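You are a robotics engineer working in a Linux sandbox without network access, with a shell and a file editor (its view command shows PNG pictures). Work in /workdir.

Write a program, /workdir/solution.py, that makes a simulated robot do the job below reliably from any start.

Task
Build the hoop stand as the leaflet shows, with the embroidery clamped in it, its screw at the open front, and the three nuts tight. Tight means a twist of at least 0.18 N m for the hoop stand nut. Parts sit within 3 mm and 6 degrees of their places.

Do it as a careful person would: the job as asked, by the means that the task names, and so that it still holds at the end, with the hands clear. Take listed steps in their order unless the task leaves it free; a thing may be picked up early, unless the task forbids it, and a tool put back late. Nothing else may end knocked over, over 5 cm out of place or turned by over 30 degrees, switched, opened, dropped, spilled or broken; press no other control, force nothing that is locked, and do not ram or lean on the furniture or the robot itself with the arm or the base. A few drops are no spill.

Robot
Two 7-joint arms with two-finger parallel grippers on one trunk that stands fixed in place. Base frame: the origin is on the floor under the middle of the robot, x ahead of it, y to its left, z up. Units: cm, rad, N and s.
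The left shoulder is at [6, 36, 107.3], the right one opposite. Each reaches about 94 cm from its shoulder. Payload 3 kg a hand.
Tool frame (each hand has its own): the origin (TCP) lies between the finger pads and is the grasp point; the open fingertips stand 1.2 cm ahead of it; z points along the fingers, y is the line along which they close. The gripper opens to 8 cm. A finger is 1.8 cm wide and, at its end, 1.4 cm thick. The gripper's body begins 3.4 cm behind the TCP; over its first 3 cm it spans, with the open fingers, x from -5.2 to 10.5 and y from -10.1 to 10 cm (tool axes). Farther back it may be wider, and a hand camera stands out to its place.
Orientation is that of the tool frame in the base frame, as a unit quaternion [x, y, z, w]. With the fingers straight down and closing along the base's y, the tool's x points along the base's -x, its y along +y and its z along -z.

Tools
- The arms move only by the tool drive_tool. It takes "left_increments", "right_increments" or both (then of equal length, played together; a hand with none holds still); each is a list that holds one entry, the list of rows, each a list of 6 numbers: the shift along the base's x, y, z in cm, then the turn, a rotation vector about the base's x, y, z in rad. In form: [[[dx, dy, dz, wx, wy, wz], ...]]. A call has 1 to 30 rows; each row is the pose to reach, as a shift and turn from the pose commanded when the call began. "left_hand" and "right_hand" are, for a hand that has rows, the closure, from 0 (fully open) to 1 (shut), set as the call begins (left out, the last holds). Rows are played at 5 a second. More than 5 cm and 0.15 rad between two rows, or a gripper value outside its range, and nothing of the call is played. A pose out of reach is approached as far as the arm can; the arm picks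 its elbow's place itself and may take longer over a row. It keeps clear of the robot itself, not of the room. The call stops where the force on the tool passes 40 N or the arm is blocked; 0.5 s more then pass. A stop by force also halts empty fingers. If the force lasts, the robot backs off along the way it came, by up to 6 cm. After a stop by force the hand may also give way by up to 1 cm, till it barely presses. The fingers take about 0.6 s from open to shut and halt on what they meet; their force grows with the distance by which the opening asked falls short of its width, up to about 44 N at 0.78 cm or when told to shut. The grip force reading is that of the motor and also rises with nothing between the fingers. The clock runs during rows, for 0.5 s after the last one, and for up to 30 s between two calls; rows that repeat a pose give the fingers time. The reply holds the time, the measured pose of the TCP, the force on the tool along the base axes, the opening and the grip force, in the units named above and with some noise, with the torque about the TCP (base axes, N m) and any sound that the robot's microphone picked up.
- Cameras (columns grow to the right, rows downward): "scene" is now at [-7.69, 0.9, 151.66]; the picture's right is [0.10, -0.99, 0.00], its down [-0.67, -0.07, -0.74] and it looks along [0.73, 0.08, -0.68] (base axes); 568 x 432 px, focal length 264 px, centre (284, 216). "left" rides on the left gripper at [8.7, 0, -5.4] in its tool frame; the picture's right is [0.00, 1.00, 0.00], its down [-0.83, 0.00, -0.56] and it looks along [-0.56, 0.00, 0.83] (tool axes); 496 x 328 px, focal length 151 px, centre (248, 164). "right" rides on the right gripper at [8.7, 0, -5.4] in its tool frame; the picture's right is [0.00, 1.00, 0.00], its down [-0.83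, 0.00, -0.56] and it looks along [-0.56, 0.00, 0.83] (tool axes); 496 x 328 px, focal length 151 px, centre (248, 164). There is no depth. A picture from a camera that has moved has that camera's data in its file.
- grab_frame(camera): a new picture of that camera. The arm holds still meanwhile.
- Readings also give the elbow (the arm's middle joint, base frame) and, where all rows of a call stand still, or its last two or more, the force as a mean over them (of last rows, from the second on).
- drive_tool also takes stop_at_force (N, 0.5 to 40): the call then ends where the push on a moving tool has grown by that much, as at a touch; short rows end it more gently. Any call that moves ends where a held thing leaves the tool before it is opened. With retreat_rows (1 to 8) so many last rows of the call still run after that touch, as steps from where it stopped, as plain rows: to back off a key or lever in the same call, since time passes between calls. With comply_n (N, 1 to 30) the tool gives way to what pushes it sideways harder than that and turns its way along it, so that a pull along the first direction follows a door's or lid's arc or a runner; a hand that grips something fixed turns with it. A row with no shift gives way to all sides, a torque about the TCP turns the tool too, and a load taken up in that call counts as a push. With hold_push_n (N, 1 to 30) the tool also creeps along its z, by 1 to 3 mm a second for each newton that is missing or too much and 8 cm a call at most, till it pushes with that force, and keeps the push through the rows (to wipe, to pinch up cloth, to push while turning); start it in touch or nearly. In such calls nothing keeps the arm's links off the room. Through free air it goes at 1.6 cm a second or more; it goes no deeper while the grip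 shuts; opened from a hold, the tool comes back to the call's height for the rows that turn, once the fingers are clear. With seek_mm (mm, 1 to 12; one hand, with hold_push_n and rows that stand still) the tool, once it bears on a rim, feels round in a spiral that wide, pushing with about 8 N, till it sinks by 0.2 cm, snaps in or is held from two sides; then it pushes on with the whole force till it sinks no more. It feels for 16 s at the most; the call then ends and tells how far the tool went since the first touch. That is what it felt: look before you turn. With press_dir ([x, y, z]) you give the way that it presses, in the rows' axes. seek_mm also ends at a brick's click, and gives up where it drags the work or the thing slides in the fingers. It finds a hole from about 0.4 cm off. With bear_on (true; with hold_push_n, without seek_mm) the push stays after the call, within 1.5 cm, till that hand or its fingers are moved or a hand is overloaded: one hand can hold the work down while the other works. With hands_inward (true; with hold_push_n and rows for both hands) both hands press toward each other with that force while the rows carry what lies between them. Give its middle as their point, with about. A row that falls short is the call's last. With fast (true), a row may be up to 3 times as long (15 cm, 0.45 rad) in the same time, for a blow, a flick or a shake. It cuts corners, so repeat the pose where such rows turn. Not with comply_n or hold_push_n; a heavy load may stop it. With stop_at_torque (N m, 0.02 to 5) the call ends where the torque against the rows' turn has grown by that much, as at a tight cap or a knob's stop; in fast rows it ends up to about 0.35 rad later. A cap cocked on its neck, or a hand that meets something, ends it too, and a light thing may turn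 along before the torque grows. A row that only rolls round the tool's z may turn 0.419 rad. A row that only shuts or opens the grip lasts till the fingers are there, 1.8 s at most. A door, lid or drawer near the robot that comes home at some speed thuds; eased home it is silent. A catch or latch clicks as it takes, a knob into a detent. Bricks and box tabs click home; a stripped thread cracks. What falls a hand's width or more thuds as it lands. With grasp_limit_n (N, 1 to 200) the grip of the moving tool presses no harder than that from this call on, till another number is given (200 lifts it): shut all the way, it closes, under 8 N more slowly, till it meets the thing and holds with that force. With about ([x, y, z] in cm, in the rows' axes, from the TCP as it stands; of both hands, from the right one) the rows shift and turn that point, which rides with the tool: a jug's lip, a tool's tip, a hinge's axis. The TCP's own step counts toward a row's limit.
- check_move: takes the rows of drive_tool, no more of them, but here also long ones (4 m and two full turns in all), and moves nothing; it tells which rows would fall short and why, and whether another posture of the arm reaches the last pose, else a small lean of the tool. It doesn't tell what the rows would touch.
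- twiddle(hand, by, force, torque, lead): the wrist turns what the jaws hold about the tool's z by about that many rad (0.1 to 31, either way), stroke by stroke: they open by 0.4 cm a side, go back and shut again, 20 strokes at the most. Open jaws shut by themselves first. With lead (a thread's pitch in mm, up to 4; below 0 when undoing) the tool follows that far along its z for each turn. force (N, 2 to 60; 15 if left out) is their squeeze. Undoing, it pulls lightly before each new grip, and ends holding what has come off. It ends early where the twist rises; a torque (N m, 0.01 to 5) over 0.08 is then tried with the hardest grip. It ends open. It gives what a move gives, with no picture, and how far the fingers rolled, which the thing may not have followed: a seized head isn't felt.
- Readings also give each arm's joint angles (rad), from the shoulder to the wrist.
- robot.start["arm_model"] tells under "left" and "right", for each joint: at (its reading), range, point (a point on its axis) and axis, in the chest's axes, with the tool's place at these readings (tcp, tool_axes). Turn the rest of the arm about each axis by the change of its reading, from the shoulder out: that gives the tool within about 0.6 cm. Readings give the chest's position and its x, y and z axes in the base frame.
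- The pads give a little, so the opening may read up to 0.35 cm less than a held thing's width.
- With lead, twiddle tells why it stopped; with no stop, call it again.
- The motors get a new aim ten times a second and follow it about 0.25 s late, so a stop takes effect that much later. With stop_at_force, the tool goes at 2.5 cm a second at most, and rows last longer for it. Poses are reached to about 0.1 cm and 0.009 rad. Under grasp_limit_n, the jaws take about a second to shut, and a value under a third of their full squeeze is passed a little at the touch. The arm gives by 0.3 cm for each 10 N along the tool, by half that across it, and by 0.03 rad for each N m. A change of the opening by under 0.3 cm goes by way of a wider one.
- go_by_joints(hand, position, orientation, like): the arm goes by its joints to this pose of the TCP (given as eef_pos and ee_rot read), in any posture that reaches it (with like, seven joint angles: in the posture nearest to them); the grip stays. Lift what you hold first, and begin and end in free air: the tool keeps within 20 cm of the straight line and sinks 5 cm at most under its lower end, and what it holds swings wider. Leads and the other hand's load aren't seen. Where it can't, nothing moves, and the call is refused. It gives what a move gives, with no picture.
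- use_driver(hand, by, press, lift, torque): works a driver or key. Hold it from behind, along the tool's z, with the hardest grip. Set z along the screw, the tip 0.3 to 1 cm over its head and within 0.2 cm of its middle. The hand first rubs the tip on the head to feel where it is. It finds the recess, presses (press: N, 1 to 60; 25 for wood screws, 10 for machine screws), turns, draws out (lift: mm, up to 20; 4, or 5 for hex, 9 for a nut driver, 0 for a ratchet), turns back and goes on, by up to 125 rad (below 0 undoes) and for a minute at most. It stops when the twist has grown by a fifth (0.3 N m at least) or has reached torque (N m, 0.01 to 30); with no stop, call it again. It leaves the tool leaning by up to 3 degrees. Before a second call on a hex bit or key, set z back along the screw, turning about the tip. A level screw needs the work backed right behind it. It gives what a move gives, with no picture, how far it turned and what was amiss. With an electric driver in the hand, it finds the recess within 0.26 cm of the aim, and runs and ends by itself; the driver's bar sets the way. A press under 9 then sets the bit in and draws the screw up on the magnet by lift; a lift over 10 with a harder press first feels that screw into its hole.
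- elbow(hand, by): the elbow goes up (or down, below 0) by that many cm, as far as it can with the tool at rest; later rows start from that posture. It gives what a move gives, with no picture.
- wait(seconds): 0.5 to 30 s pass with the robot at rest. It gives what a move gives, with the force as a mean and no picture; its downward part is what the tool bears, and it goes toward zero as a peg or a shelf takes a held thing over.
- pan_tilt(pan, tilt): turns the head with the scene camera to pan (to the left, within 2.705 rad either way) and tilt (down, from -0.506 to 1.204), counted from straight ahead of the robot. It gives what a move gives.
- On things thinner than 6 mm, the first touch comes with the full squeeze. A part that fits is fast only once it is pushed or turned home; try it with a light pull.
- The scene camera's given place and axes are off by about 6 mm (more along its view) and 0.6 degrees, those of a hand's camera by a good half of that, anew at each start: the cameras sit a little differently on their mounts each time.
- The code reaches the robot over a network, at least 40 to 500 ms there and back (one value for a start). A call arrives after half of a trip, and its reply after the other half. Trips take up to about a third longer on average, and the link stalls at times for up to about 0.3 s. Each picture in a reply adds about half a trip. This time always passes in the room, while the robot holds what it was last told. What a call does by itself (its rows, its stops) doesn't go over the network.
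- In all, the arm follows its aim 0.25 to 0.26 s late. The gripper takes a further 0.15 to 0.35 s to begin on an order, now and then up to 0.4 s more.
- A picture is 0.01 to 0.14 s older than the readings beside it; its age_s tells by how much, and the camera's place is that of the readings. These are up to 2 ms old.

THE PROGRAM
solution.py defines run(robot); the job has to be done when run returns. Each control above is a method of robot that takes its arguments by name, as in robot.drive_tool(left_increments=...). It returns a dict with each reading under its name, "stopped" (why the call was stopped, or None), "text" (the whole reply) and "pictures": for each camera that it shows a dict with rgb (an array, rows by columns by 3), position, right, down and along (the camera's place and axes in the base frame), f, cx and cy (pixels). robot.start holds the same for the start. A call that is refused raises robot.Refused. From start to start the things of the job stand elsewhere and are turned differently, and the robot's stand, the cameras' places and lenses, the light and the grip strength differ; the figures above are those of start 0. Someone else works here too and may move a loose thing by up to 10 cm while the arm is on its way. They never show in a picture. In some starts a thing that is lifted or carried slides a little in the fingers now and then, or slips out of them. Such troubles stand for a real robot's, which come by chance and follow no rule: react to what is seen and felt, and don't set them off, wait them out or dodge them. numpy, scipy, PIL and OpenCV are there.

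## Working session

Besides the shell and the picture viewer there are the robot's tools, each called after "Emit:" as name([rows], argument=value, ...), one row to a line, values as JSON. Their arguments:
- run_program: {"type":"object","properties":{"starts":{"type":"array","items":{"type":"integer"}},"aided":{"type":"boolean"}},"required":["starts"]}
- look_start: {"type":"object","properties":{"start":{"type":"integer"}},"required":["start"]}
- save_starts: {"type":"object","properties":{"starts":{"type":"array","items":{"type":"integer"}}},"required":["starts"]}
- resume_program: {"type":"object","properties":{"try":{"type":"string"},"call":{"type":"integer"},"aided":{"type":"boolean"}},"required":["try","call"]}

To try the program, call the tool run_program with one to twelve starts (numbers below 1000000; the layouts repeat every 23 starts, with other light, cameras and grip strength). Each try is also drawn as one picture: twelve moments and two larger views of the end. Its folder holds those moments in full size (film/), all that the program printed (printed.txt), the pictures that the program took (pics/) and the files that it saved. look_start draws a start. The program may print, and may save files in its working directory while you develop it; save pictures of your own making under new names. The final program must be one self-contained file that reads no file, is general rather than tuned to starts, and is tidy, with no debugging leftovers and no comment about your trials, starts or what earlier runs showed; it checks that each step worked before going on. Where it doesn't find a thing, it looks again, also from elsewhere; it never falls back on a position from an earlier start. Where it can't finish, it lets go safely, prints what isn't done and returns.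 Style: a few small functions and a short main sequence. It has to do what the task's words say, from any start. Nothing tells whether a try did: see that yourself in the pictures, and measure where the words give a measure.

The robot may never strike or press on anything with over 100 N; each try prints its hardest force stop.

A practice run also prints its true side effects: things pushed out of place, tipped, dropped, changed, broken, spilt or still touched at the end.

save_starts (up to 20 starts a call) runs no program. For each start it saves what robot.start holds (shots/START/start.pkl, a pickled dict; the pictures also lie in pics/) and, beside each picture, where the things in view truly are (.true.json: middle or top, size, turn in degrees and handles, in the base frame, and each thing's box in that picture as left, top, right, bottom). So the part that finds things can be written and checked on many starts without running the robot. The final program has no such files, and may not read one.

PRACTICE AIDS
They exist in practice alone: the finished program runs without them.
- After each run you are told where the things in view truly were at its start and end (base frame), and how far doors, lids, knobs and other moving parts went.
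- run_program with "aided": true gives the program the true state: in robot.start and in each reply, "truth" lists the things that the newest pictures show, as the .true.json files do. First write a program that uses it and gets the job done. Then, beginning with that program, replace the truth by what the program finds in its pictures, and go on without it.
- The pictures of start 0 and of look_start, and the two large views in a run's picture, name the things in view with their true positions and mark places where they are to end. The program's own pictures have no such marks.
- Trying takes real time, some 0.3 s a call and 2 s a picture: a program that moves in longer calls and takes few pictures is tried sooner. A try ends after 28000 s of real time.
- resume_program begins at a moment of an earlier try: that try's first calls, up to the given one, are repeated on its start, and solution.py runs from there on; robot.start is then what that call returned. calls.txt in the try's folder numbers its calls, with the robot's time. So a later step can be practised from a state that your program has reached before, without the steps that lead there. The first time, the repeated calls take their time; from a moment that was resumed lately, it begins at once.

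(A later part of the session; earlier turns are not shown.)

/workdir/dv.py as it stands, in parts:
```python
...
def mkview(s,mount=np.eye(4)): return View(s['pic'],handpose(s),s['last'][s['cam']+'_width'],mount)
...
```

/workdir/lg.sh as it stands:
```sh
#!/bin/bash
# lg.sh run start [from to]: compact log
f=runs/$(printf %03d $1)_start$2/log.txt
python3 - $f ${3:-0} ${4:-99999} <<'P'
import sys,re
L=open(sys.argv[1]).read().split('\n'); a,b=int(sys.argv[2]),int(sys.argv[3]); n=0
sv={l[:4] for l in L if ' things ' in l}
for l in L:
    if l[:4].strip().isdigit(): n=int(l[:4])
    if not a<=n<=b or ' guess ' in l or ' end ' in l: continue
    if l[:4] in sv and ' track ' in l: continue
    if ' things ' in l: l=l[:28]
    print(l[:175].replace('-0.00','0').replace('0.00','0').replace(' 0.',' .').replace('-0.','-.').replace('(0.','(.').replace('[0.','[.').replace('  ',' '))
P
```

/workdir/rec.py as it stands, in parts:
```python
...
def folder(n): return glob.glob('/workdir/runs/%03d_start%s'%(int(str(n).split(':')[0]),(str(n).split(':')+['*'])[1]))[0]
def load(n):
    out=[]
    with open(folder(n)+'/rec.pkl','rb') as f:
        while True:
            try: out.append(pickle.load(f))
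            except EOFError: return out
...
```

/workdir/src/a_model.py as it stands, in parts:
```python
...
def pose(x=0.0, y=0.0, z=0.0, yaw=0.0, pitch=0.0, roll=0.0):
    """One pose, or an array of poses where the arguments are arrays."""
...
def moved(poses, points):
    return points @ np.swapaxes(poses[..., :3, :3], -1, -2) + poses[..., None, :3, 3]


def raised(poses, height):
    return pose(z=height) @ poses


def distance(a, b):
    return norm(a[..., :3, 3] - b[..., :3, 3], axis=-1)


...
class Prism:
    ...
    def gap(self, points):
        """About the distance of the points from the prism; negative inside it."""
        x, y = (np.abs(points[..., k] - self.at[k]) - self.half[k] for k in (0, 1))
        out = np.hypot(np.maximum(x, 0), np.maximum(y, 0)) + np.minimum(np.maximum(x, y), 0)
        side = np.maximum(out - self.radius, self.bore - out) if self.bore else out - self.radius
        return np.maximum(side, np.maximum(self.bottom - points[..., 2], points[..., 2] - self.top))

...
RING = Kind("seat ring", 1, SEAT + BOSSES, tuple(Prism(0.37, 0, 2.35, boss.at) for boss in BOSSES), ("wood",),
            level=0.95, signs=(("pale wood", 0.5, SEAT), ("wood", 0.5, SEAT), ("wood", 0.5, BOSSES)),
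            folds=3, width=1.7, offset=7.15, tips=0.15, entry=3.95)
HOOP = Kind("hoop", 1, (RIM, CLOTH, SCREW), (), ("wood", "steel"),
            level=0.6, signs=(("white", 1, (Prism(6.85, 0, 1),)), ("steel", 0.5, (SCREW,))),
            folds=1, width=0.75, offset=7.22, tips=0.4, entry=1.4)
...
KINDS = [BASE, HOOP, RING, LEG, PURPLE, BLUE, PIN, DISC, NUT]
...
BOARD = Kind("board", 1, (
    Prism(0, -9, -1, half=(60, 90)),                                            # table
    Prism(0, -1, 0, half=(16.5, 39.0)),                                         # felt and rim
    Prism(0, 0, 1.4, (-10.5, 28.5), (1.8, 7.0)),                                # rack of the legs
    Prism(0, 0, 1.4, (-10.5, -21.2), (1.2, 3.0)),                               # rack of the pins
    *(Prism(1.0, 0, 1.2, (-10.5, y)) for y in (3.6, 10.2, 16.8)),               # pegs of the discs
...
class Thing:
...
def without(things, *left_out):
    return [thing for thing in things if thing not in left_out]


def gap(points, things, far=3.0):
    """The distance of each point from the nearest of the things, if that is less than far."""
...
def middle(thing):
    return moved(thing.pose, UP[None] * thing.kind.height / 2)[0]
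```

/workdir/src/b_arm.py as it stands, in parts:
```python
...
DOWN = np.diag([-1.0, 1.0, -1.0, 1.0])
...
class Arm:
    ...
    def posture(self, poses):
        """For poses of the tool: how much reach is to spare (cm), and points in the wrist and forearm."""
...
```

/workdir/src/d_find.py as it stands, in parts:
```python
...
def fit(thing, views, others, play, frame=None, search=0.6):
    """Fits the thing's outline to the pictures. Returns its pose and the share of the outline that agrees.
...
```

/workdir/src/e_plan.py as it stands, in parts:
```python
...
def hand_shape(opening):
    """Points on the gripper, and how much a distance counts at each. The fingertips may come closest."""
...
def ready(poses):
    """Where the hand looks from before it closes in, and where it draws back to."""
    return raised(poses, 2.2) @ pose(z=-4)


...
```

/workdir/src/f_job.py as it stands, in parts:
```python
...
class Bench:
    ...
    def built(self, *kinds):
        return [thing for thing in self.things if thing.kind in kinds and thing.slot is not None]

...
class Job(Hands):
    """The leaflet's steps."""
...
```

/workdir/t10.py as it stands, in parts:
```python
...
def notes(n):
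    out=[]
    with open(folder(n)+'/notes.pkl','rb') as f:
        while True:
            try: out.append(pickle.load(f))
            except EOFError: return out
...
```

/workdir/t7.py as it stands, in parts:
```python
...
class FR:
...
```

```bash
cd /workdir && awk '$1>=280 && $1<=420 || /Looking/' runs/029_start25/log.txt | grep -E "leg|Looking|ring" | grep -vE " plan |things|over" | cut -c1-120 | awk '!/guess/ || /sup 0.[4-9]/' | head -50; ls runs/029_start25/film runs/029_start31/film
```

```text
Looking again: the hand met something beside the base
Looking again: a part has slipped out of the fingers
Looking again: a part has slipped out of the fingers
 281   723s p92 down leg [-0.01 0.04 0.01] f [-0.4 -0.1  0.4] w 0.49 TRUE-rel(0.00 0.06 -0.03 y-0 t-0) 
 284   728s p93 track leg [71.93 6.34 75.68] moved 0.02 sup 0.91  err(0.03 -0.06 0.01 y-1 t0)
 284   728s p93 placed leg seen [-0.01 0.04 0.00] TRUE-rel(0.00 0.06 -0.03 y-0 t-0)
 284   728s p93 step leg [-6.47 -7.62 0.70] -----------
Looking again: no leg is in sight and within reach
 324   810s p107 guess seat ring [80.51 27.92 75.75] moved 0.00 sup 0.87  err(-0.05 -0.08 -0.08 y0 t1)
 324   810s p107 track seat ring [80.51 27.93 75.74] moved 0.01 sup 0.87  err(-0.05 -0.08 -0.09 y0 t1)
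 324   810s p107 guess leg [71.89 6.38 75.63] moved 0.00 sup 0.91  err(0.03 -0.04 -0.04 y-1 t0)
 324   810s p107 guess leg [84.76 -1.77 75.00] moved 0.00 sup 0.80  err(-0.04 0.03 -0.67 y1 t0)
 324   810s p107 guess leg [92.99 19.91 75.00] moved 0.00 sup 0.40 lying err(3.11 20.14 -2.20 y-5 t-18)
 324   810s p107 guess leg [84.06 3.28 78.00] moved 0.00 sup 0.47 lying err(0.17 0.07 0.80 y4 t-18)
 324   810s p107 guess leg [71.91 6.38 75.65] moved 0.00 sup 0.91  err(0.03 -0.04 -0.03 y-0 t0)
 324   810s p107 guess leg [84.74 -1.78 77.00] moved 0.00 sup 0.69  err(-0.06 0.02 1.33 y-1 t0)
 324   810s p107 track leg [84.77 -1.75 77.00] moved 0.04 sup 0.57  err(-0.03 0.05 1.32 y-1 t0)
 324   810s p107 step leg [-6.47 -7.62 0.70] -----------
 327   848s p108 track leg [84.82 -1.80 77.00] moved 0.07 sup 0.56  err(0.02 0.00 1.32 y0 t0)
 331   856s p108 held gripped leg w 0.5 err(-0.05 0.01 1.34 y-2 t0) elbow [ 34. -21. 116.] settle 
 333   860s p109 held lifted leg w 0.5 err(-0.03 0.03 1.28 y-2 t0) elbow [ 31. -22. 122.] settle 
 336   864s p111 hold leg sup 0.54 -> 0.87 shift [0.74 -0.03 1.11] rot [0.02 -0.31 -0.08] old err(0.04 -0.05 1.33 y-1 t0
 339   875s p111 down leg [0.01 0.02 0.01] f [2.7 0.3 0.1] w 0.5 TRUE-rel(-0.07 0.09 -0.03 y1 t-0) 
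 342   879s p112 track leg [71.28 -8.90 75.70] moved 0.07 sup 0.90  err(-0.02 -0.10 0.02 y1 t0)
 342   879s p112 placed leg seen [0.01 0.02 0.00] TRUE-rel(-0.07 0.09 -0.03 y1 t-0)
 342   879s p112 step seat ring [-2.07 0.00 10.00] -----------
 346   893s p113 track seat ring [80.49 27.92 75.75] moved 0.03 sup 0.79  err(-0.07 -0.09 -0.07 y0 t1)
 350   900s p113 held gripped seat ring w 1.67 err(0.02 -0.08 -0.08 y1 t1) elbow [ 36.  26. 114.] settle 
 352   904s p114 held lifted seat ring w 1.66 err(0.06 -0.07 -0.05 y1 t1) elbow [ 35.  24. 116.] settle 
 356   910s p116 hold seat ring sup 0.48 -> 0.54 shift [0.08 -0.02 0.08] rot [0.77 0.40 0.10] old err(0.04 -0.08 -0.06 y
 359   919s p116 down seat ring [0.00 -0.03 3.08] f [-0.2  0.6  0.1] w 1.66 TRUE-rel(0.02 0.08 3.12 y-1 t-0) 
 360   919s p117 hold seat ring sup 0.55 -> 0.52 shift [0.01 0.05 0.00] rot [0.10 0.05 -0.10] old err(-0.05 -0.08 -0.05 
 362   926s p117 down seat ring [0.02 -0.00 -0.14] f [ 0.5 -0.2 -0.7] w 1.66 TRUE-rel(0.02 0.03 -0.18 y-1 t2) 
 365   931s p118 track seat ring [76.15 -1.44 84.78] moved 0.26 sup 0.25  err(-0.60 -0.01 0.66 y1 t-9)
 365   931s p118 placed seat ring seen [0.02 0.04 0.00] TRUE-rel(0.72 -0.04 -0.88 y-0 t11)
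Looking again: the seat ring is not in its place
 403  1010s p132 step seat ring [-2.07 0.00 10.00] -----------
Looking again: no seat ring is in sight and within reach
Looking again: no seat ring is in sight and within reach
Looking again: no seat ring is in sight and within reach
Looking again: no seat ring is in sight and within reach
runs/029_start25/film:
00_0s.png
01_49s.png
02_94s.png
03_148s.png
04_228s.png
05_322s.png
06_409s.png
07_578s.png
08_844s.png
09_1102s.png
10_1226s.png
11_1300s.png

runs/029_start31/film:
00_0s.png
01_43s.png
02_111s.png
03_197s.png
04_303s.png
05_428s.png
06_602s.png
07_846s.png
08_1101s.png
09_1372s.png
10_1605s.png
11_1771s.png
```

```bash
cd /workdir && ./lg.sh 29 37 200 330 | awk '/step seat/{f=1} f' | grep -vE "elbow|over " | cut -c1-165 | head -40
```

```text
 280  772s p82 step seat ring [-2.07 0 10] -----------
 280  772s p82 plan left [86.28 15.82 77.98 .49 -.46 -.08] [73.10 -12.76 86.67 -1.58 -.45 0] 1.55
 283  788s p83 track seat ring [83.17 22.10 75.73] moved .06 sup .69 err(-.03 -.09 -.10 y0 t-1)
 292  806s p85 track base [82.33 -12.94 75.00] moved .07 sup .72 err(-.07 -.04 0 y0 t0)
 293  806s p86 hold seat ring sup .19 -> .35 shift [.01 -.06 .04] rot [-1.60 .63 -.11] old err(.02 .08 .02 y1 t-1) new err(-.02 .18 .15 y1 t0)
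 296  815s p86 down seat ring [.04 0 3.21] f [-.2 .3 .9] w 1.52 TRUE-rel(-.13 -.33 3.33 y-1 t6) 
 297  815s p87 hold seat ring sup .06 -> .13 shift [-.04 0 -.02] rot [-.05 2.89 -1.21] old err(.09 .27 -.11 y1 t-5) new err(.08 .40 -.13 y2 t-3)
 298  819s p87 down seat ring [.06 -.07 1.79] f [-1.6 -.4 .5] w 1.51 TRUE-rel(-.23 -.23 2.53 y-1 t9) 
 299  820s p87 down seat ring [.08 -.07 1.80] f [-2.1 .5 1.8] w 1.51 TRUE-rel(-.23 -.23 2.62 y-1 t8) 
 302  825s p88 track seat ring [80.39 -12.89 84.92] moved .13 sup .16 err(.88 .19 -2.41 y4 t-9)
 302  825s p88 placed seat ring seen [.08 -.07 0] TRUE-rel(-.81 -.24 2.33 y-2 t10)
Looking again: the seat ring is not in its place
```

```bash
cd /workdir && for s in 23 24 37; do echo == $s; grep -B7 "slipped out" runs/029_start$s/log.txt | grep -vE "guess" | cut -c1-150 | grep -E "step|held|STOP|over|down"; grep -A45 "slipped out" runs/029_start$s/log.txt | grep -E "step|plan" | head -2 | cut -c1-150; done; grep -B6 "did not get through" runs/029_start23/log.txt | cut -c1-170;  grep -B4 "missed the hoop" runs/029_start35/log.txt | cut -c1-170; grep -B4 "over the nut" runs/029_start44/log.txt | cut -c1-170; grep -B4 -m1 "beside the base" runs/029_start25/log.txt | cut -c1-170; cat rec.py | head -30
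```

```text
== 23
 235   640s p72 step seat ring [-2.07 0.00 10.00] -----------
 241   657s p73 held gripped seat ring w 1.6 err(0.29 0.10 -0.07 y3 t0) elbow [ 36.  39. 119.] settle 
 243 STOP stopped in row 12 (left hand): the held thing left the tool; the commanded pose is now the measured one
 243   661s p74 held lifted seat ring w 0.01 err(0.32 -0.19 5.72 y2 t0) elbow [ 35.  38. 123.] settle 
 276   739s p88 plan left [64.85 19.42 76.65 -0.78 0.00 0.00] [64.85 19.42 91.65 -0.26 0.00 0.00] 1.98
 276   739s p88 plan left [74.14 21.98 76.40 -0.78 0.00 0.00] [74.14 21.98 91.40 -0.26 0.00 0.00] 1.87
== 24
 270   670s p81 step hoop [-2.07 0.00 10.97] -----------
 277   688s p82 held gripped hoop w 0.62 err(0.16 0.21 0.01 y2 t0) elbow [ 36. -31. 120.] settle 
 279 STOP stopped in row 10 (right hand): the held thing left the tool; the commanded pose is now the measured one
 279   690s p83 held lifted hoop w 0.01 err(0.31 0.03 4.56 y2 t0) elbow [ 34. -31. 123.] settle 
 311   763s p97 step hoop [-2.07 0.00 10.97] -----------
 311   763s p97 plan right [82.39 -39.75 76.61 -0.03 0.00 0.00] [75.47 -11.91 87.57 -0.04 0.00 0.00] 1.97
== 37
  67   190s p22 step pin [6.70 9.00 0.50] -----------
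  74   209s p23 held gripped pin w 0.54 err(-0.05 -0.03 0.01 y0 t-1) elbow [ 35. -23. 116.] settle 
  76 STOP stopped in row 11 (right hand): the held thing left the tool; the commanded pose is now the measured one
  76   213s p24 held lifted pin w 0.01 err(0.35 1.11 4.63 y0 t0) elbow [ 34. -23. 118.] settle 
 108   287s p38 step pin [6.70 9.00 0.50] -----------
 108   287s p38 plan right [70.51 -26.74 80.15 1.31 0.90 -0.00] [89.21 -4.02 80.65 3.39 0.90 0.00] 1.10
 317   847s p100 hold hoop sup 0.57 -> 0.56 shift [0.01 -0.03 0.05] rot [0.84 0.75 -0.05] old err(-0.03 0.06 -0.09 y-1 t-1) new err(-0.00 0.02 -0.04 y-1 t0)
 318   851s p100 down hoop [0.08 0.00 -0.17] f [-0.5 -0.5 -0.1] w 0.62 TRUE-rel(0.04 -0.06 -0.12 y-0 t-1) 
 321   856s p101 track hoop [74.84 2.63 85.97] moved 0.14 sup 0.64  err(-0.06 0.13 0.07 y0 t0)
 321   856s p101 placed hoop seen [-0.01 0.03 -0.00] TRUE-rel(0.07 -0.10 -0.07 y-0 t-0)
 321   856s p101 step disc [6.73 0.00 12.35] -----------
 321   856s p101 plan right [64.92 12.82 76.94 2.62 0.75 0.00] [83.65 2.48 88.70 3.13 0.75 0.00] 1.64
Looking again: the right hand did not get through
 210   474s p59 step hoop [-2.07 0.00 10.97] -----------
 210   474s p59 plan right [75.62 -13.57 76.62 -1.18 0.00 0.00] [78.72 -14.17 76.60 0.10 0.00 0.00] 1.95
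 210   474s p59 plan left [71.45 -3.99 76.72 -2.00 -0.15 0.00] [80.32 7.98 87.69 -0.17 -0.15 0.00] 1.89
 213   486s p60 track hoop [82.25 -10.81 75.02] moved 0.07 sup 0.59  err(0.06 0.07 0.02 y-1 t0)
Looking again: the fingers missed the hoop
 342   783s p102 placed disc seen [-0.01 -0.02 0.00] TRUE-rel(-0.03 -0.12 0.01 y-0 t-0)
 342   783s p102 step nut [6.73 0.00 13.80] -----------
 342   783s p102 plan left [66.47 -2.04 76.77 0.52 -0.45 -0.00] [84.91 6.32 90.57 -0.26 -0.45 -0.00] 1.46
 344   788s p103 track nut [66.44 -2.09 75.00] moved 0.05 sup 0.89  err(-0.06 0.01 -0.02 y0 t0)
Looking again: the hand met something over the nut
  36    76s p15 things 17 boar [75.9  2.4 75. ]; base [83.7  2.4 75. ]; hoop [ 82.8 -22.6  75. ]; seat [80.5 27.9 75.8]; leg [65.5 25.9 75. ]; leg [65.5 31.  75. ]; leg [
  36    76s p15 slide [127.74 127.74 127.74] [-6.5  0.   0. ]
  42   112s p16 track base [83.69 2.46 74.98] moved 0.03 sup 0.95  err(-0.01 -0.04 -0.02 y-0 t0)
  44   117s p17 track base [83.68 2.41 74.98] moved 0.05 sup 0.97  err(-0.02 -0.09 -0.02 y-0 t0)
Looking again: the hand met something beside the base
import pickle,sys,glob
import numpy as np
from PIL import Image, ImageDraw
def folder(n): return glob.glob('/workdir/runs/%03d_start%s'%(int(str(n).split(':')[0]),(str(n).split(':')+['*'])[1]))[0]
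def load(n):
    out=[]
    with open(folder(n)+'/rec.pkl','rb') as f:
        while True:
            try: out.append(pickle.load(f))
            except EOFError: return out
def sheet(ims,nc=4,name='/workdir/pics/a.png',labels=None):
    ims=[Image.fromarray(i) if isinstance(i,np.ndarray) else i for i in ims]
    w,h=max(i.size[0] for i in ims),max(i.size[1] for i in ims); nc=min(nc,len(ims))
    M=Image.new('RGB',(w*nc,h*((len(ims)+nc-1)//nc))); d=ImageDraw.Draw(M)
    for i,im in enumerate(ims):
        M.paste(im,(w*(i%nc),h*(i//nc)))
        if labels: d.text((w*(i%nc)+2,h*(i//nc)+2),str(labels[i]),fill='yellow')
    M.save(name)
if __name__=='__main__':
    S=load(sys.argv[1]); ks=eval('np.r_[%s]'%sys.argv[2]); z=float(sys.argv[3]) if len(sys.argv)>3 else 1; nc=int(sys.argv[4]) if len(sys.argv)>4 else 3
    sheet([Image.fromarray(S[k]['pic']['rgb']).rotate(180).resize((int(496*z),int(328*z)),Image.LANCZOS) for k in ks],nc,labels=[f"{k} n{S[k]['n']} {S[k]['cam']} {S[k]['tag']}" for k in ks])
```

View /workdir/runs/029_start31/film/09_1372s.png

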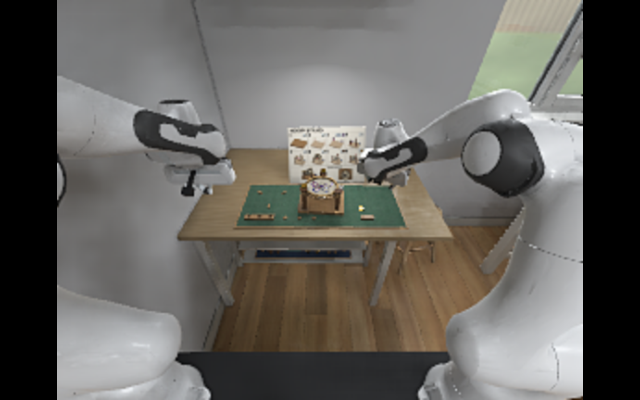

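```bash
cd /workdir && for s in 23 24 25 30 31 35 37 44; do echo "== $s"; grep -E " (hold|down) (seat ring|hoop)" runs/029_start$s/log.txt | sed 's/shift.*old//; s/\[.*TRUE/TRUE/; s/0\././g; s/  */ /g' | cut -c1-120; done; python3 rec.py 29:37 83,86,87,88 1 2
```

```text
== 23
 289 776s p92 hold seat ring sup .28 -> .63 err(.24 -.21 -.02 y4 t0) new err(-.11 -.00 -.04 y0 t0)
 292 786s p92 down seat ring TRUE-rel(.03 .07 3.03 y-1 t-0) 
 293 786s p93 hold seat ring sup .66 -> .64 err(-.02 .03 -.00 y1 t0) new err(.00 .03 -.02 y1 t0)
 295 794s p93 down seat ring TRUE-rel(.01 -.03 .04 y-1 t-0) 
 313 838s p99 hold hoop sup .40 -> .58 err(.22 .23 .05 y2 t0) new err(.05 .04 -.04 y-1 t1)
 316 847s p99 down hoop TRUE-rel(.07 -.10 .63 y-0 t1) 
 317 847s p100 hold hoop sup .57 -> .56 err(-.03 .06 -.09 y-1 t-1) new err(-.00 .02 -.04 y-1 t0)
 318 851s p100 down hoop TRUE-rel(.04 -.06 -.12 y-0 t-1) 
== 24
 261 650s p79 hold seat ring sup .37 -> .58 err(.05 -.05 -.06 y2 t0) new err(-.13 .14 -.06 y0 t0)
 264 658s p79 down seat ring TRUE-rel(.22 -.04 3.03 y-0 t-0) 
 265 658s p80 hold seat ring sup .60 -> .59 err(-.16 .14 -.02 y-0 t0) new err(-.14 .14 -.03 y0 t0)
 267 665s p80 down seat ring TRUE-rel(.20 -.05 .04 y-0 t-0) 
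 323 790s p101 hold hoop sup .42 -> .55 err(-.06 .06 .01 y1 t0) new err(.02 .07 -.07 y0 t0)
 326 799s p101 down hoop TRUE-rel(-.13 -.00 .53 y-1 t-0) 
 327 799s p102 hold hoop sup .60 -> .61 err(.01 .08 -.06 y1 t0) new err(.06 .09 -.10 y1 t0)
 328 802s p102 down hoop TRUE-rel(.02 .08 -.03 y-1 t-0) 
== 25
 356 910s p116 hold seat ring sup .48 -> .54 err(.04 -.08 -.06 y1 t-1) new err(-.06 -.10 -.05 y1 t-0)
 359 919s p116 down seat ring TRUE-rel(.02 .08 3.12 y-1 t-0) 
 360 919s p117 hold seat ring sup .55 -> .52 err(-.05 -.08 -.05 y1 t0) new err(-.04 -.04 -.04 y1 t0)
 362 926s p117 down seat ring TRUE-rel(.02 .03 -.18 y-1 t2) 
== 30
 269 679s p70 hold seat ring sup .53 -> .50 err(-.15 -.02 .01 y-1 t-1) new err(-.21 .02 -.01 y-0 t-1)
 272 688s p70 down seat ring TRUE-rel(.01 .13 3.03 y0 t-0) 
 273 688s p71 hold seat ring sup .52 -> .46 err(-.14 -.05 -.03 y0 t0) new err(-.06 -.04 -.00 y0 t0)
 275 695s p71 down seat ring TRUE-rel(.11 -.07 .03 y0 t-0) 
 293 736s p77 hold hoop sup .14 -> .35 err(.11 .10 .64 y3 t-2) new err(-.37 -.39 .79 y-2 t3)
 296 745s p77 down hoop TRUE-rel(.45 .64 .73 y1 t7) 
 297 745s p78 hold hoop sup .33 -> .54 err(-.31 -.46 .67 y-2 t-7) new err(-.06 .05 .25 y-0 t-0)
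 299 748s p79 hold hoop sup .46 -> .47 err(-.13 -.02 .26 y-0 t0) new err(-.16 -.03 .13 y-0 t0)
 302 756s p79 down hoop TRUE-rel(.13 .13 .23 y-1 t2) 
 303 756s p80 hold hoop sup .48 -> .57 err(-.14 .02 .21 y0 t-2) new err(-.11 .03 .14 y0 t-1)
 304 759s p80 down hoop TRUE-rel(.20 .12 .00 y-1 t-1) 
== 31
 259 725s p70 hold seat ring sup .36 -> .56 err(.04 .12 -.04 y1 t-1) new err(-.10 .12 -.06 y1 t-0)
 262 733s p70 down seat ring TRUE-rel(.02 -.08 3.12 y-1 t-0) 
 263 733s p71 hold seat ring sup .58 -> .58 err(-.07 .00 -.03 y1 t0) new err(-.07 .06 -.04 y1 t0)
 265 740s p71 down seat ring TRUE-rel(.02 -.15 .04 y-0 t-0) 
 283 792s p77 hold hoop sup .37 -> .44 err(.11 -.22 .04 y-3 t0) new err(.04 -.15 -.05 y-1 t0)
 286 800s p77 down hoop TRUE-rel(-.04 .09 .53 y2 t-0) 
 287 800s p78 hold hoop sup .41 -> .55 err(.12 -.14 -.08 y-2 t0) new err(.02 .16 -.01 y1 t1)
 288 803s p78 down hoop TRUE-rel(.15 -.11 -.14 y-1 t-1) 
== 35
 201 455s p57 hold seat ring sup .23 -> .57 err(.17 -.23 -.05 y-3 t0) new err(-.08 .05 -.03 y-0 t1)
 204 464s p57 down seat ring TRUE-rel(.15 .13 3.02 y0 t1) 
 205 464s p58 hold seat ring sup .53 -> .57 err(-.08 .03 -.01 y0 t-1) new err(-.08 .05 .00 y1 t-0)
 207 470s p58 down seat ring TRUE-rel(.16 -.00 .01 y1 t-0) 
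 263 598s p77 hold hoop sup .57 -> .60 err(.03 -.02 .05 y-1 t0) new err(.08 -.05 .02 y-0 t1)
 265 605s p77 down hoop TRUE-rel(.29 .16 -.00 y1 t-0) 
 280 639s p81 hold hoop sup .53 -> .58 err(-.12 -.00 -.02 y1 t0) new err(.00 .05 .03 y-0 t1)
 283 648s p81 down hoop TRUE-rel(-.03 -.15 .43 y1 t1) 
 284 648s p82 hold hoop sup .60 -> .58 err(.05 .13 .05 y-1 t-1) new err(.08 .14 .02 y-1 t-1)
 285 650s p82 down hoop TRUE-rel(.04 -.06 -.04 y1 t-0) 
== 37
 293 806s p86 hold seat ring sup .19 -> .35 err(.02 .08 .02 y1 t-1) new err(-.02 .18 .15 y1 t0)
 296 815s p86 down seat ring TRUE-rel(-.13 -.33 3.33 y-1 t6) 
 297 815s p87 hold seat ring sup .06 -> .13 err(.09 .27 -.11 y1 t-5) new err(.08 .40 -.13 y2 t-3)
 298 819s p87 down seat ring TRUE-rel(-.23 -.23 2.53 y-1 t9) 
 299 820s p87 down seat ring TRUE-rel(-.23 -.23 2.62 y-1 t8) 
== 44
 258 611s p79 hold seat ring sup .53 -> .55 err(.00 .10 -.06 y-0 t-1) new err(.01 .12 -.08 y-1 t-0)
 261 619s p79 down seat ring TRUE-rel(.03 -.17 3.12 y1 t-0) 
 262 619s p80 hold seat ring sup .55 -> .54 err(.04 .15 -.04 y-1 t0) new err(.00 .18 -.04 y-0 t0)
 264 626s p80 down seat ring TRUE-rel(.07 -.10 .03 y1 t-0) 
 279 657s p85 hold hoop sup .48 -> .60 err(-.05 .17 .12 y1 t-1) new err(-.12 .19 .14 y2 t0)
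 282 665s p85 down hoop TRUE-rel(.07 -.12 .33 y-2 t-0) 
 283 665s p86 hold hoop sup .58 -> .65 err(-.06 .21 .18 y2 t0) new err(-.13 .24 .19 y3 t0)
 284 668s p86 down hoop TRUE-rel(.14 -.15 -.08 y-2 t-0) 
```

View /workdir/pics/a.png

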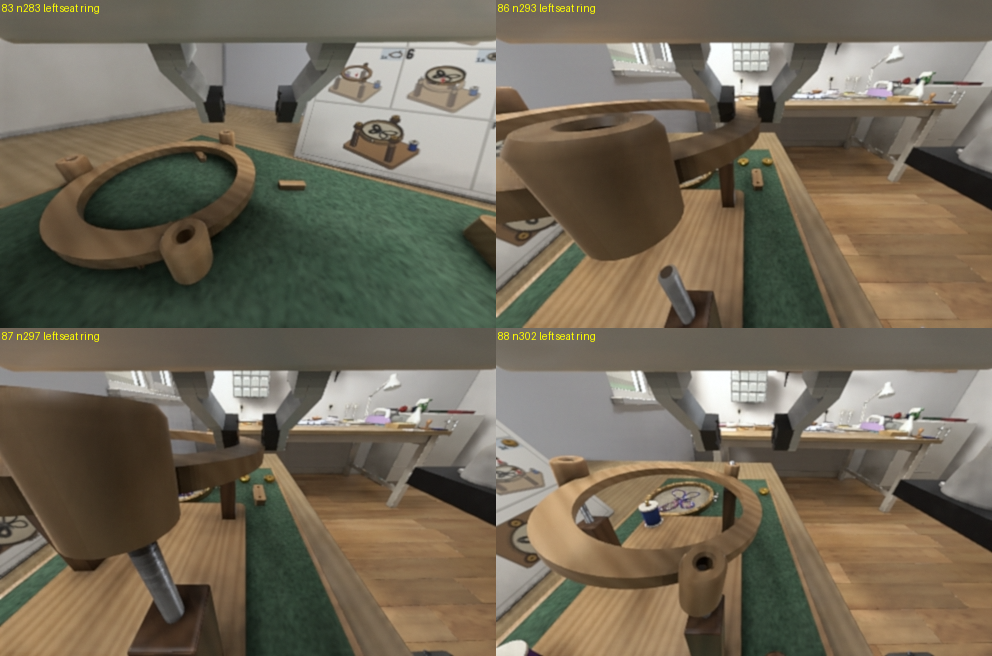

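```bash
cd /workdir && export OMP_NUM_THREADS=1; cat t10.py | head -20; cat > t13.py <<'E'
import dv
from t10 import *
from t7 import FR
dv.DBG=lambda *a:0
K={k.name:k for k in KINDS+[BOARD]}
def state(n,call):
    st=[d['state'] for d in notes(n) if d['what']=='state' and d['n']<=call][-1]
    j=Job(FR()); j.things=[Thing(K[t[0]],*t[1:]) for t in st[0]]; j.base=j.things[1]
    for a,(m,l,h) in zip(j.arms,st[1]): a.mount=m
    return j
def view(j,s): return mkview(s,j.arms[s['cam']=='right'].mount)
if __name__=='__main__':
    j=state('29:44',342); P=pose(66.47,-2.04,76.77,.52,-.45)@DOWN; pts,w=hand_shape(4.4)
    for Q in (P,raised(P,1.1),raised(P,2.2),ready(P)):
        for t in j.things[1:]:
            g=gap(moved(Q,pts),[t]); g2=gap(j.arms[0].posture(Q)[1],[t],far=9)
            if g.min()<2 or g2.min()<7: print(t.kind.name,g.min().round(2),pts[g.argmin()],g2.min().round(1),end='; ')
        print()
    for n in ('29:30','29:44','29:31'):
        S=load(n)
        for l in open(folder(n)+'/log.txt'):
            w=l.split()
            if len(w)>4 and w[3]=='over' and w[4] in('disc','nut','hoop','seat'):
                s=S[int(w[2][1:])]
                if s.get('d'): continue
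                s['d']=1; j=state(n,s['n']); v=view(j,s); o=''
                for t in [j.base]+j.built(RING,HOOP):
                    P,sup=fit(t,[v],without(j.things,t),(.3,.3,.01,.05,0,0),pose(*middle(t)),.3); o+=' %s %.2f %.2f'%(t.kind.name[:4],sup,distance(P,t.pose))
                print(n,w[4],o)
E
python3 t13.py; grep -h -B1 " placed " runs/029_*/log.txt | grep track | sed 's/.*track //; s/\[.*sup//; s/err.*//' | sort | awk '{k=$1; a[k]=a[k]" "$NF} END{for(k in a) print k,a[k]}' | sed 's/0\././g'; grep -A8 "over the nut" runs/029_start44/log.txt | head -0;  grep " plan " runs/029_start44/log.txt | awk '$1==379'; grep " slide " runs/029_start31/log.txt | head -8
```

```text
from dv import *
import dv
def notes(n):
    out=[]
    with open(folder(n)+'/notes.pkl','rb') as f:
        while True:
            try: out.append(pickle.load(f))
            except EOFError: return out
def holds(run,starts,names,what=('hold',)):
    for st in starts:
        n='%d:%d'%(run,st); S=load(n)
        for d in notes(n):
            if d['kind'] in names and d['what'] in what:
                s=S[d['k']]; kind,=[k for k in KINDS if k.name==d['kind']]
                H=handpose(s); th=Thing(kind,H@d['hold']); T=truethings(s['truth'])
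                yield n,d,mkview(s,d['mount']),H,th,[t for t in T if not(t.kind is kind and norm(middle(t)-middle(th))<2)],s['truth']
ST=[23,24,25,30,31,35,37,44]
if __name__=='__main__':
    ims=[]
    for n,d,v,H,th,oth,T in holds(22,ST,['seat ring','hoop'],('hold','grip')):
base 0.51 [-0.9 -3.6  0.7] 9.0; leg 1.29 [-5.2 -1.5 -4.8] 9.0; nut 0.69 [ 0.9 -3.7 -0.7] 9.0; nut 0.95 [0.  2.2 0.7] 9.0; seat ring 1.65 [-5.2 -1.5 -4.8] 9.0; disc 1.98 [-5.2 -1.5 -8. ] 9.0; 
base 0.63 [-0.9 -2.9  0.7] 9.0; leg 1.29 [-5.2 -1.5 -4.8] 9.0; nut 1.28 [ 0.9 -3.6  0.7] 9.0; nut 0.95 [0.  2.2 0.7] 9.0; seat ring 1.38 [-5.2 -1.5 -4.8] 9.0; disc 1.98 [-5.2 -1.5 -8. ] 9.0; 
base 1.34 [ 0.  -2.9  0.7] 9.0; leg 1.29 [-5.2 -1.5 -4.8] 9.0; nut 1.59 [ 0.9 -2.2  0.7] 9.0; nut 1.59 [ 0.9 -2.2  0.7] 9.0; seat ring 1.38 [-5.2 -1.5 -4.8] 9.0; disc 1.86 [-5.2 -1.5 -4.8] 9.0; 

29:30 seat  base 0.66 0.03
29:30 hoop  base 0.41 0.26 seat 0.21 0.08
29:30 hoop  base 0.42 0.13 seat 0.19 0.10
29:30 disc  base 0.06 0.10 seat 0.08 0.16 hoop 0.40 0.10
29:30 disc  base 0.73 0.07 seat 0.40 0.10 hoop 0.61 0.15
29:30 disc  base 0.53 0.01 seat 0.27 0.03 hoop 0.64 0.15
29:30 nut  base 0.32 0.11 seat 0.02 0.04 hoop 0.47 0.19
29:30 nut  base 0.55 0.01 seat 0.19 0.09 hoop 0.62 0.09
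29:30 nut  base 0.75 0.06 seat 0.39 0.09 hoop 0.58 0.05
29:44 seat  base 0.73 0.06
29:44 hoop  base 0.89 0.10 seat 0.25 0.11
29:44 disc  base 0.08 0.14 seat 0.05 0.09 hoop 0.42 0.02
29:44 disc  base 0.49 0.02 seat 0.20 0.05 hoop 0.61 0.09
29:44 disc  base 0.74 0.05 seat 0.37 0.10 hoop 0.52 0.07
29:44 nut  base 0.06 0.05 seat 0.01 0.03 hoop 0.55 0.08
29:44 nut  base 0.71 0.08 seat 0.22 0.01 hoop 0.65 0.13
29:44 nut  base 0.73 0.01 seat 0.24 0.08 hoop 0.57 0.03
29:31 seat  base 0.77 0.02
29:31 hoop  base 0.53 0.08 seat 0.19 0.04
29:31 disc  base 0.89 0.03 seat 0.09 0.19 hoop 0.47 0.17
29:31 disc  base 0.75 0.07 seat 0.38 0.13 hoop 0.59 0.25
29:31 disc  base 0.51 0.03 seat 0.23 0.10 hoop 0.66 0.17
29:31 nut  base 0.07 0.07 seat 0.03 0.06 hoop 0.46 0.12
29:31 nut  base 0.70 0.02 seat 0.29 0.08 hoop 0.61 0.27
29:31 nut  base 0.74 0.03 seat 0.27 0.10 hoop 0.37 0.29
purple  .73 .73 .75 .80 .84 .89 .91 .92
nut  .57 .76 .79 .81 .82 .84 .84 .84 .84 .85 .86 .86 .86 .87 .87 .88 .89 .92
leg  .77 .79 .83 .83 .84 .84 .85 .86 .87 .87 .87 .88 .88 .88 .88 .88 .89 .89 .90 .90 .91 .91 .92 .92
seat  .16 .25 .63 .65 .65 .67 .68 .69
pin  .53 .64 .78 .80 .83 .84 .84 .84 .85 .85 .87 .87 .88 .89 .89 .89
hoop  .39 .43 .60 .61 .61 .62 .63 .64 .64 .65 .66 .66 .66 .67 .68 .68 .68 .69 .69 .69 .69 .69 .69 .70 .70 .71 .71 .71 .71 .71 .71 .71 .71 .72 .72 .72 .72 .73 .73 .74 .74 .75 .76 .76 .77 .78
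disc  .39 .72 .73 .74 .74 .76 .77 .78 .79 .79 .79 .80 .82 .84 .85 .85 .86 .89
blue  .63 .69 .69 .70 .73 .73 .77 .92
 379   862s p117 plan left [66.48 -2.03 76.77 0.52 -0.45 0.00] [84.94 6.38 90.57 -0.25 -0.45 -0.00] 1.53
  38    76s p15 slide [133.88 133.88 133.88] [-2.  0.  0.]
  70   186s p24 slide [133.31 133.31 133.31] None
  90   236s p29 slide [133.32 133.32 133.32] None
 126   350s p37 slide [133.28 133.28 133.28] None
 148   408s p42 slide [133.69 133.69 133.69] None
 196   536s p53 slide [133.62 133.1  133.1 ] None
 230   639s p61 slide [133.67 133.15 133.15] None
 248   690s p66 slide [133.64 133.12 133.12] None
```

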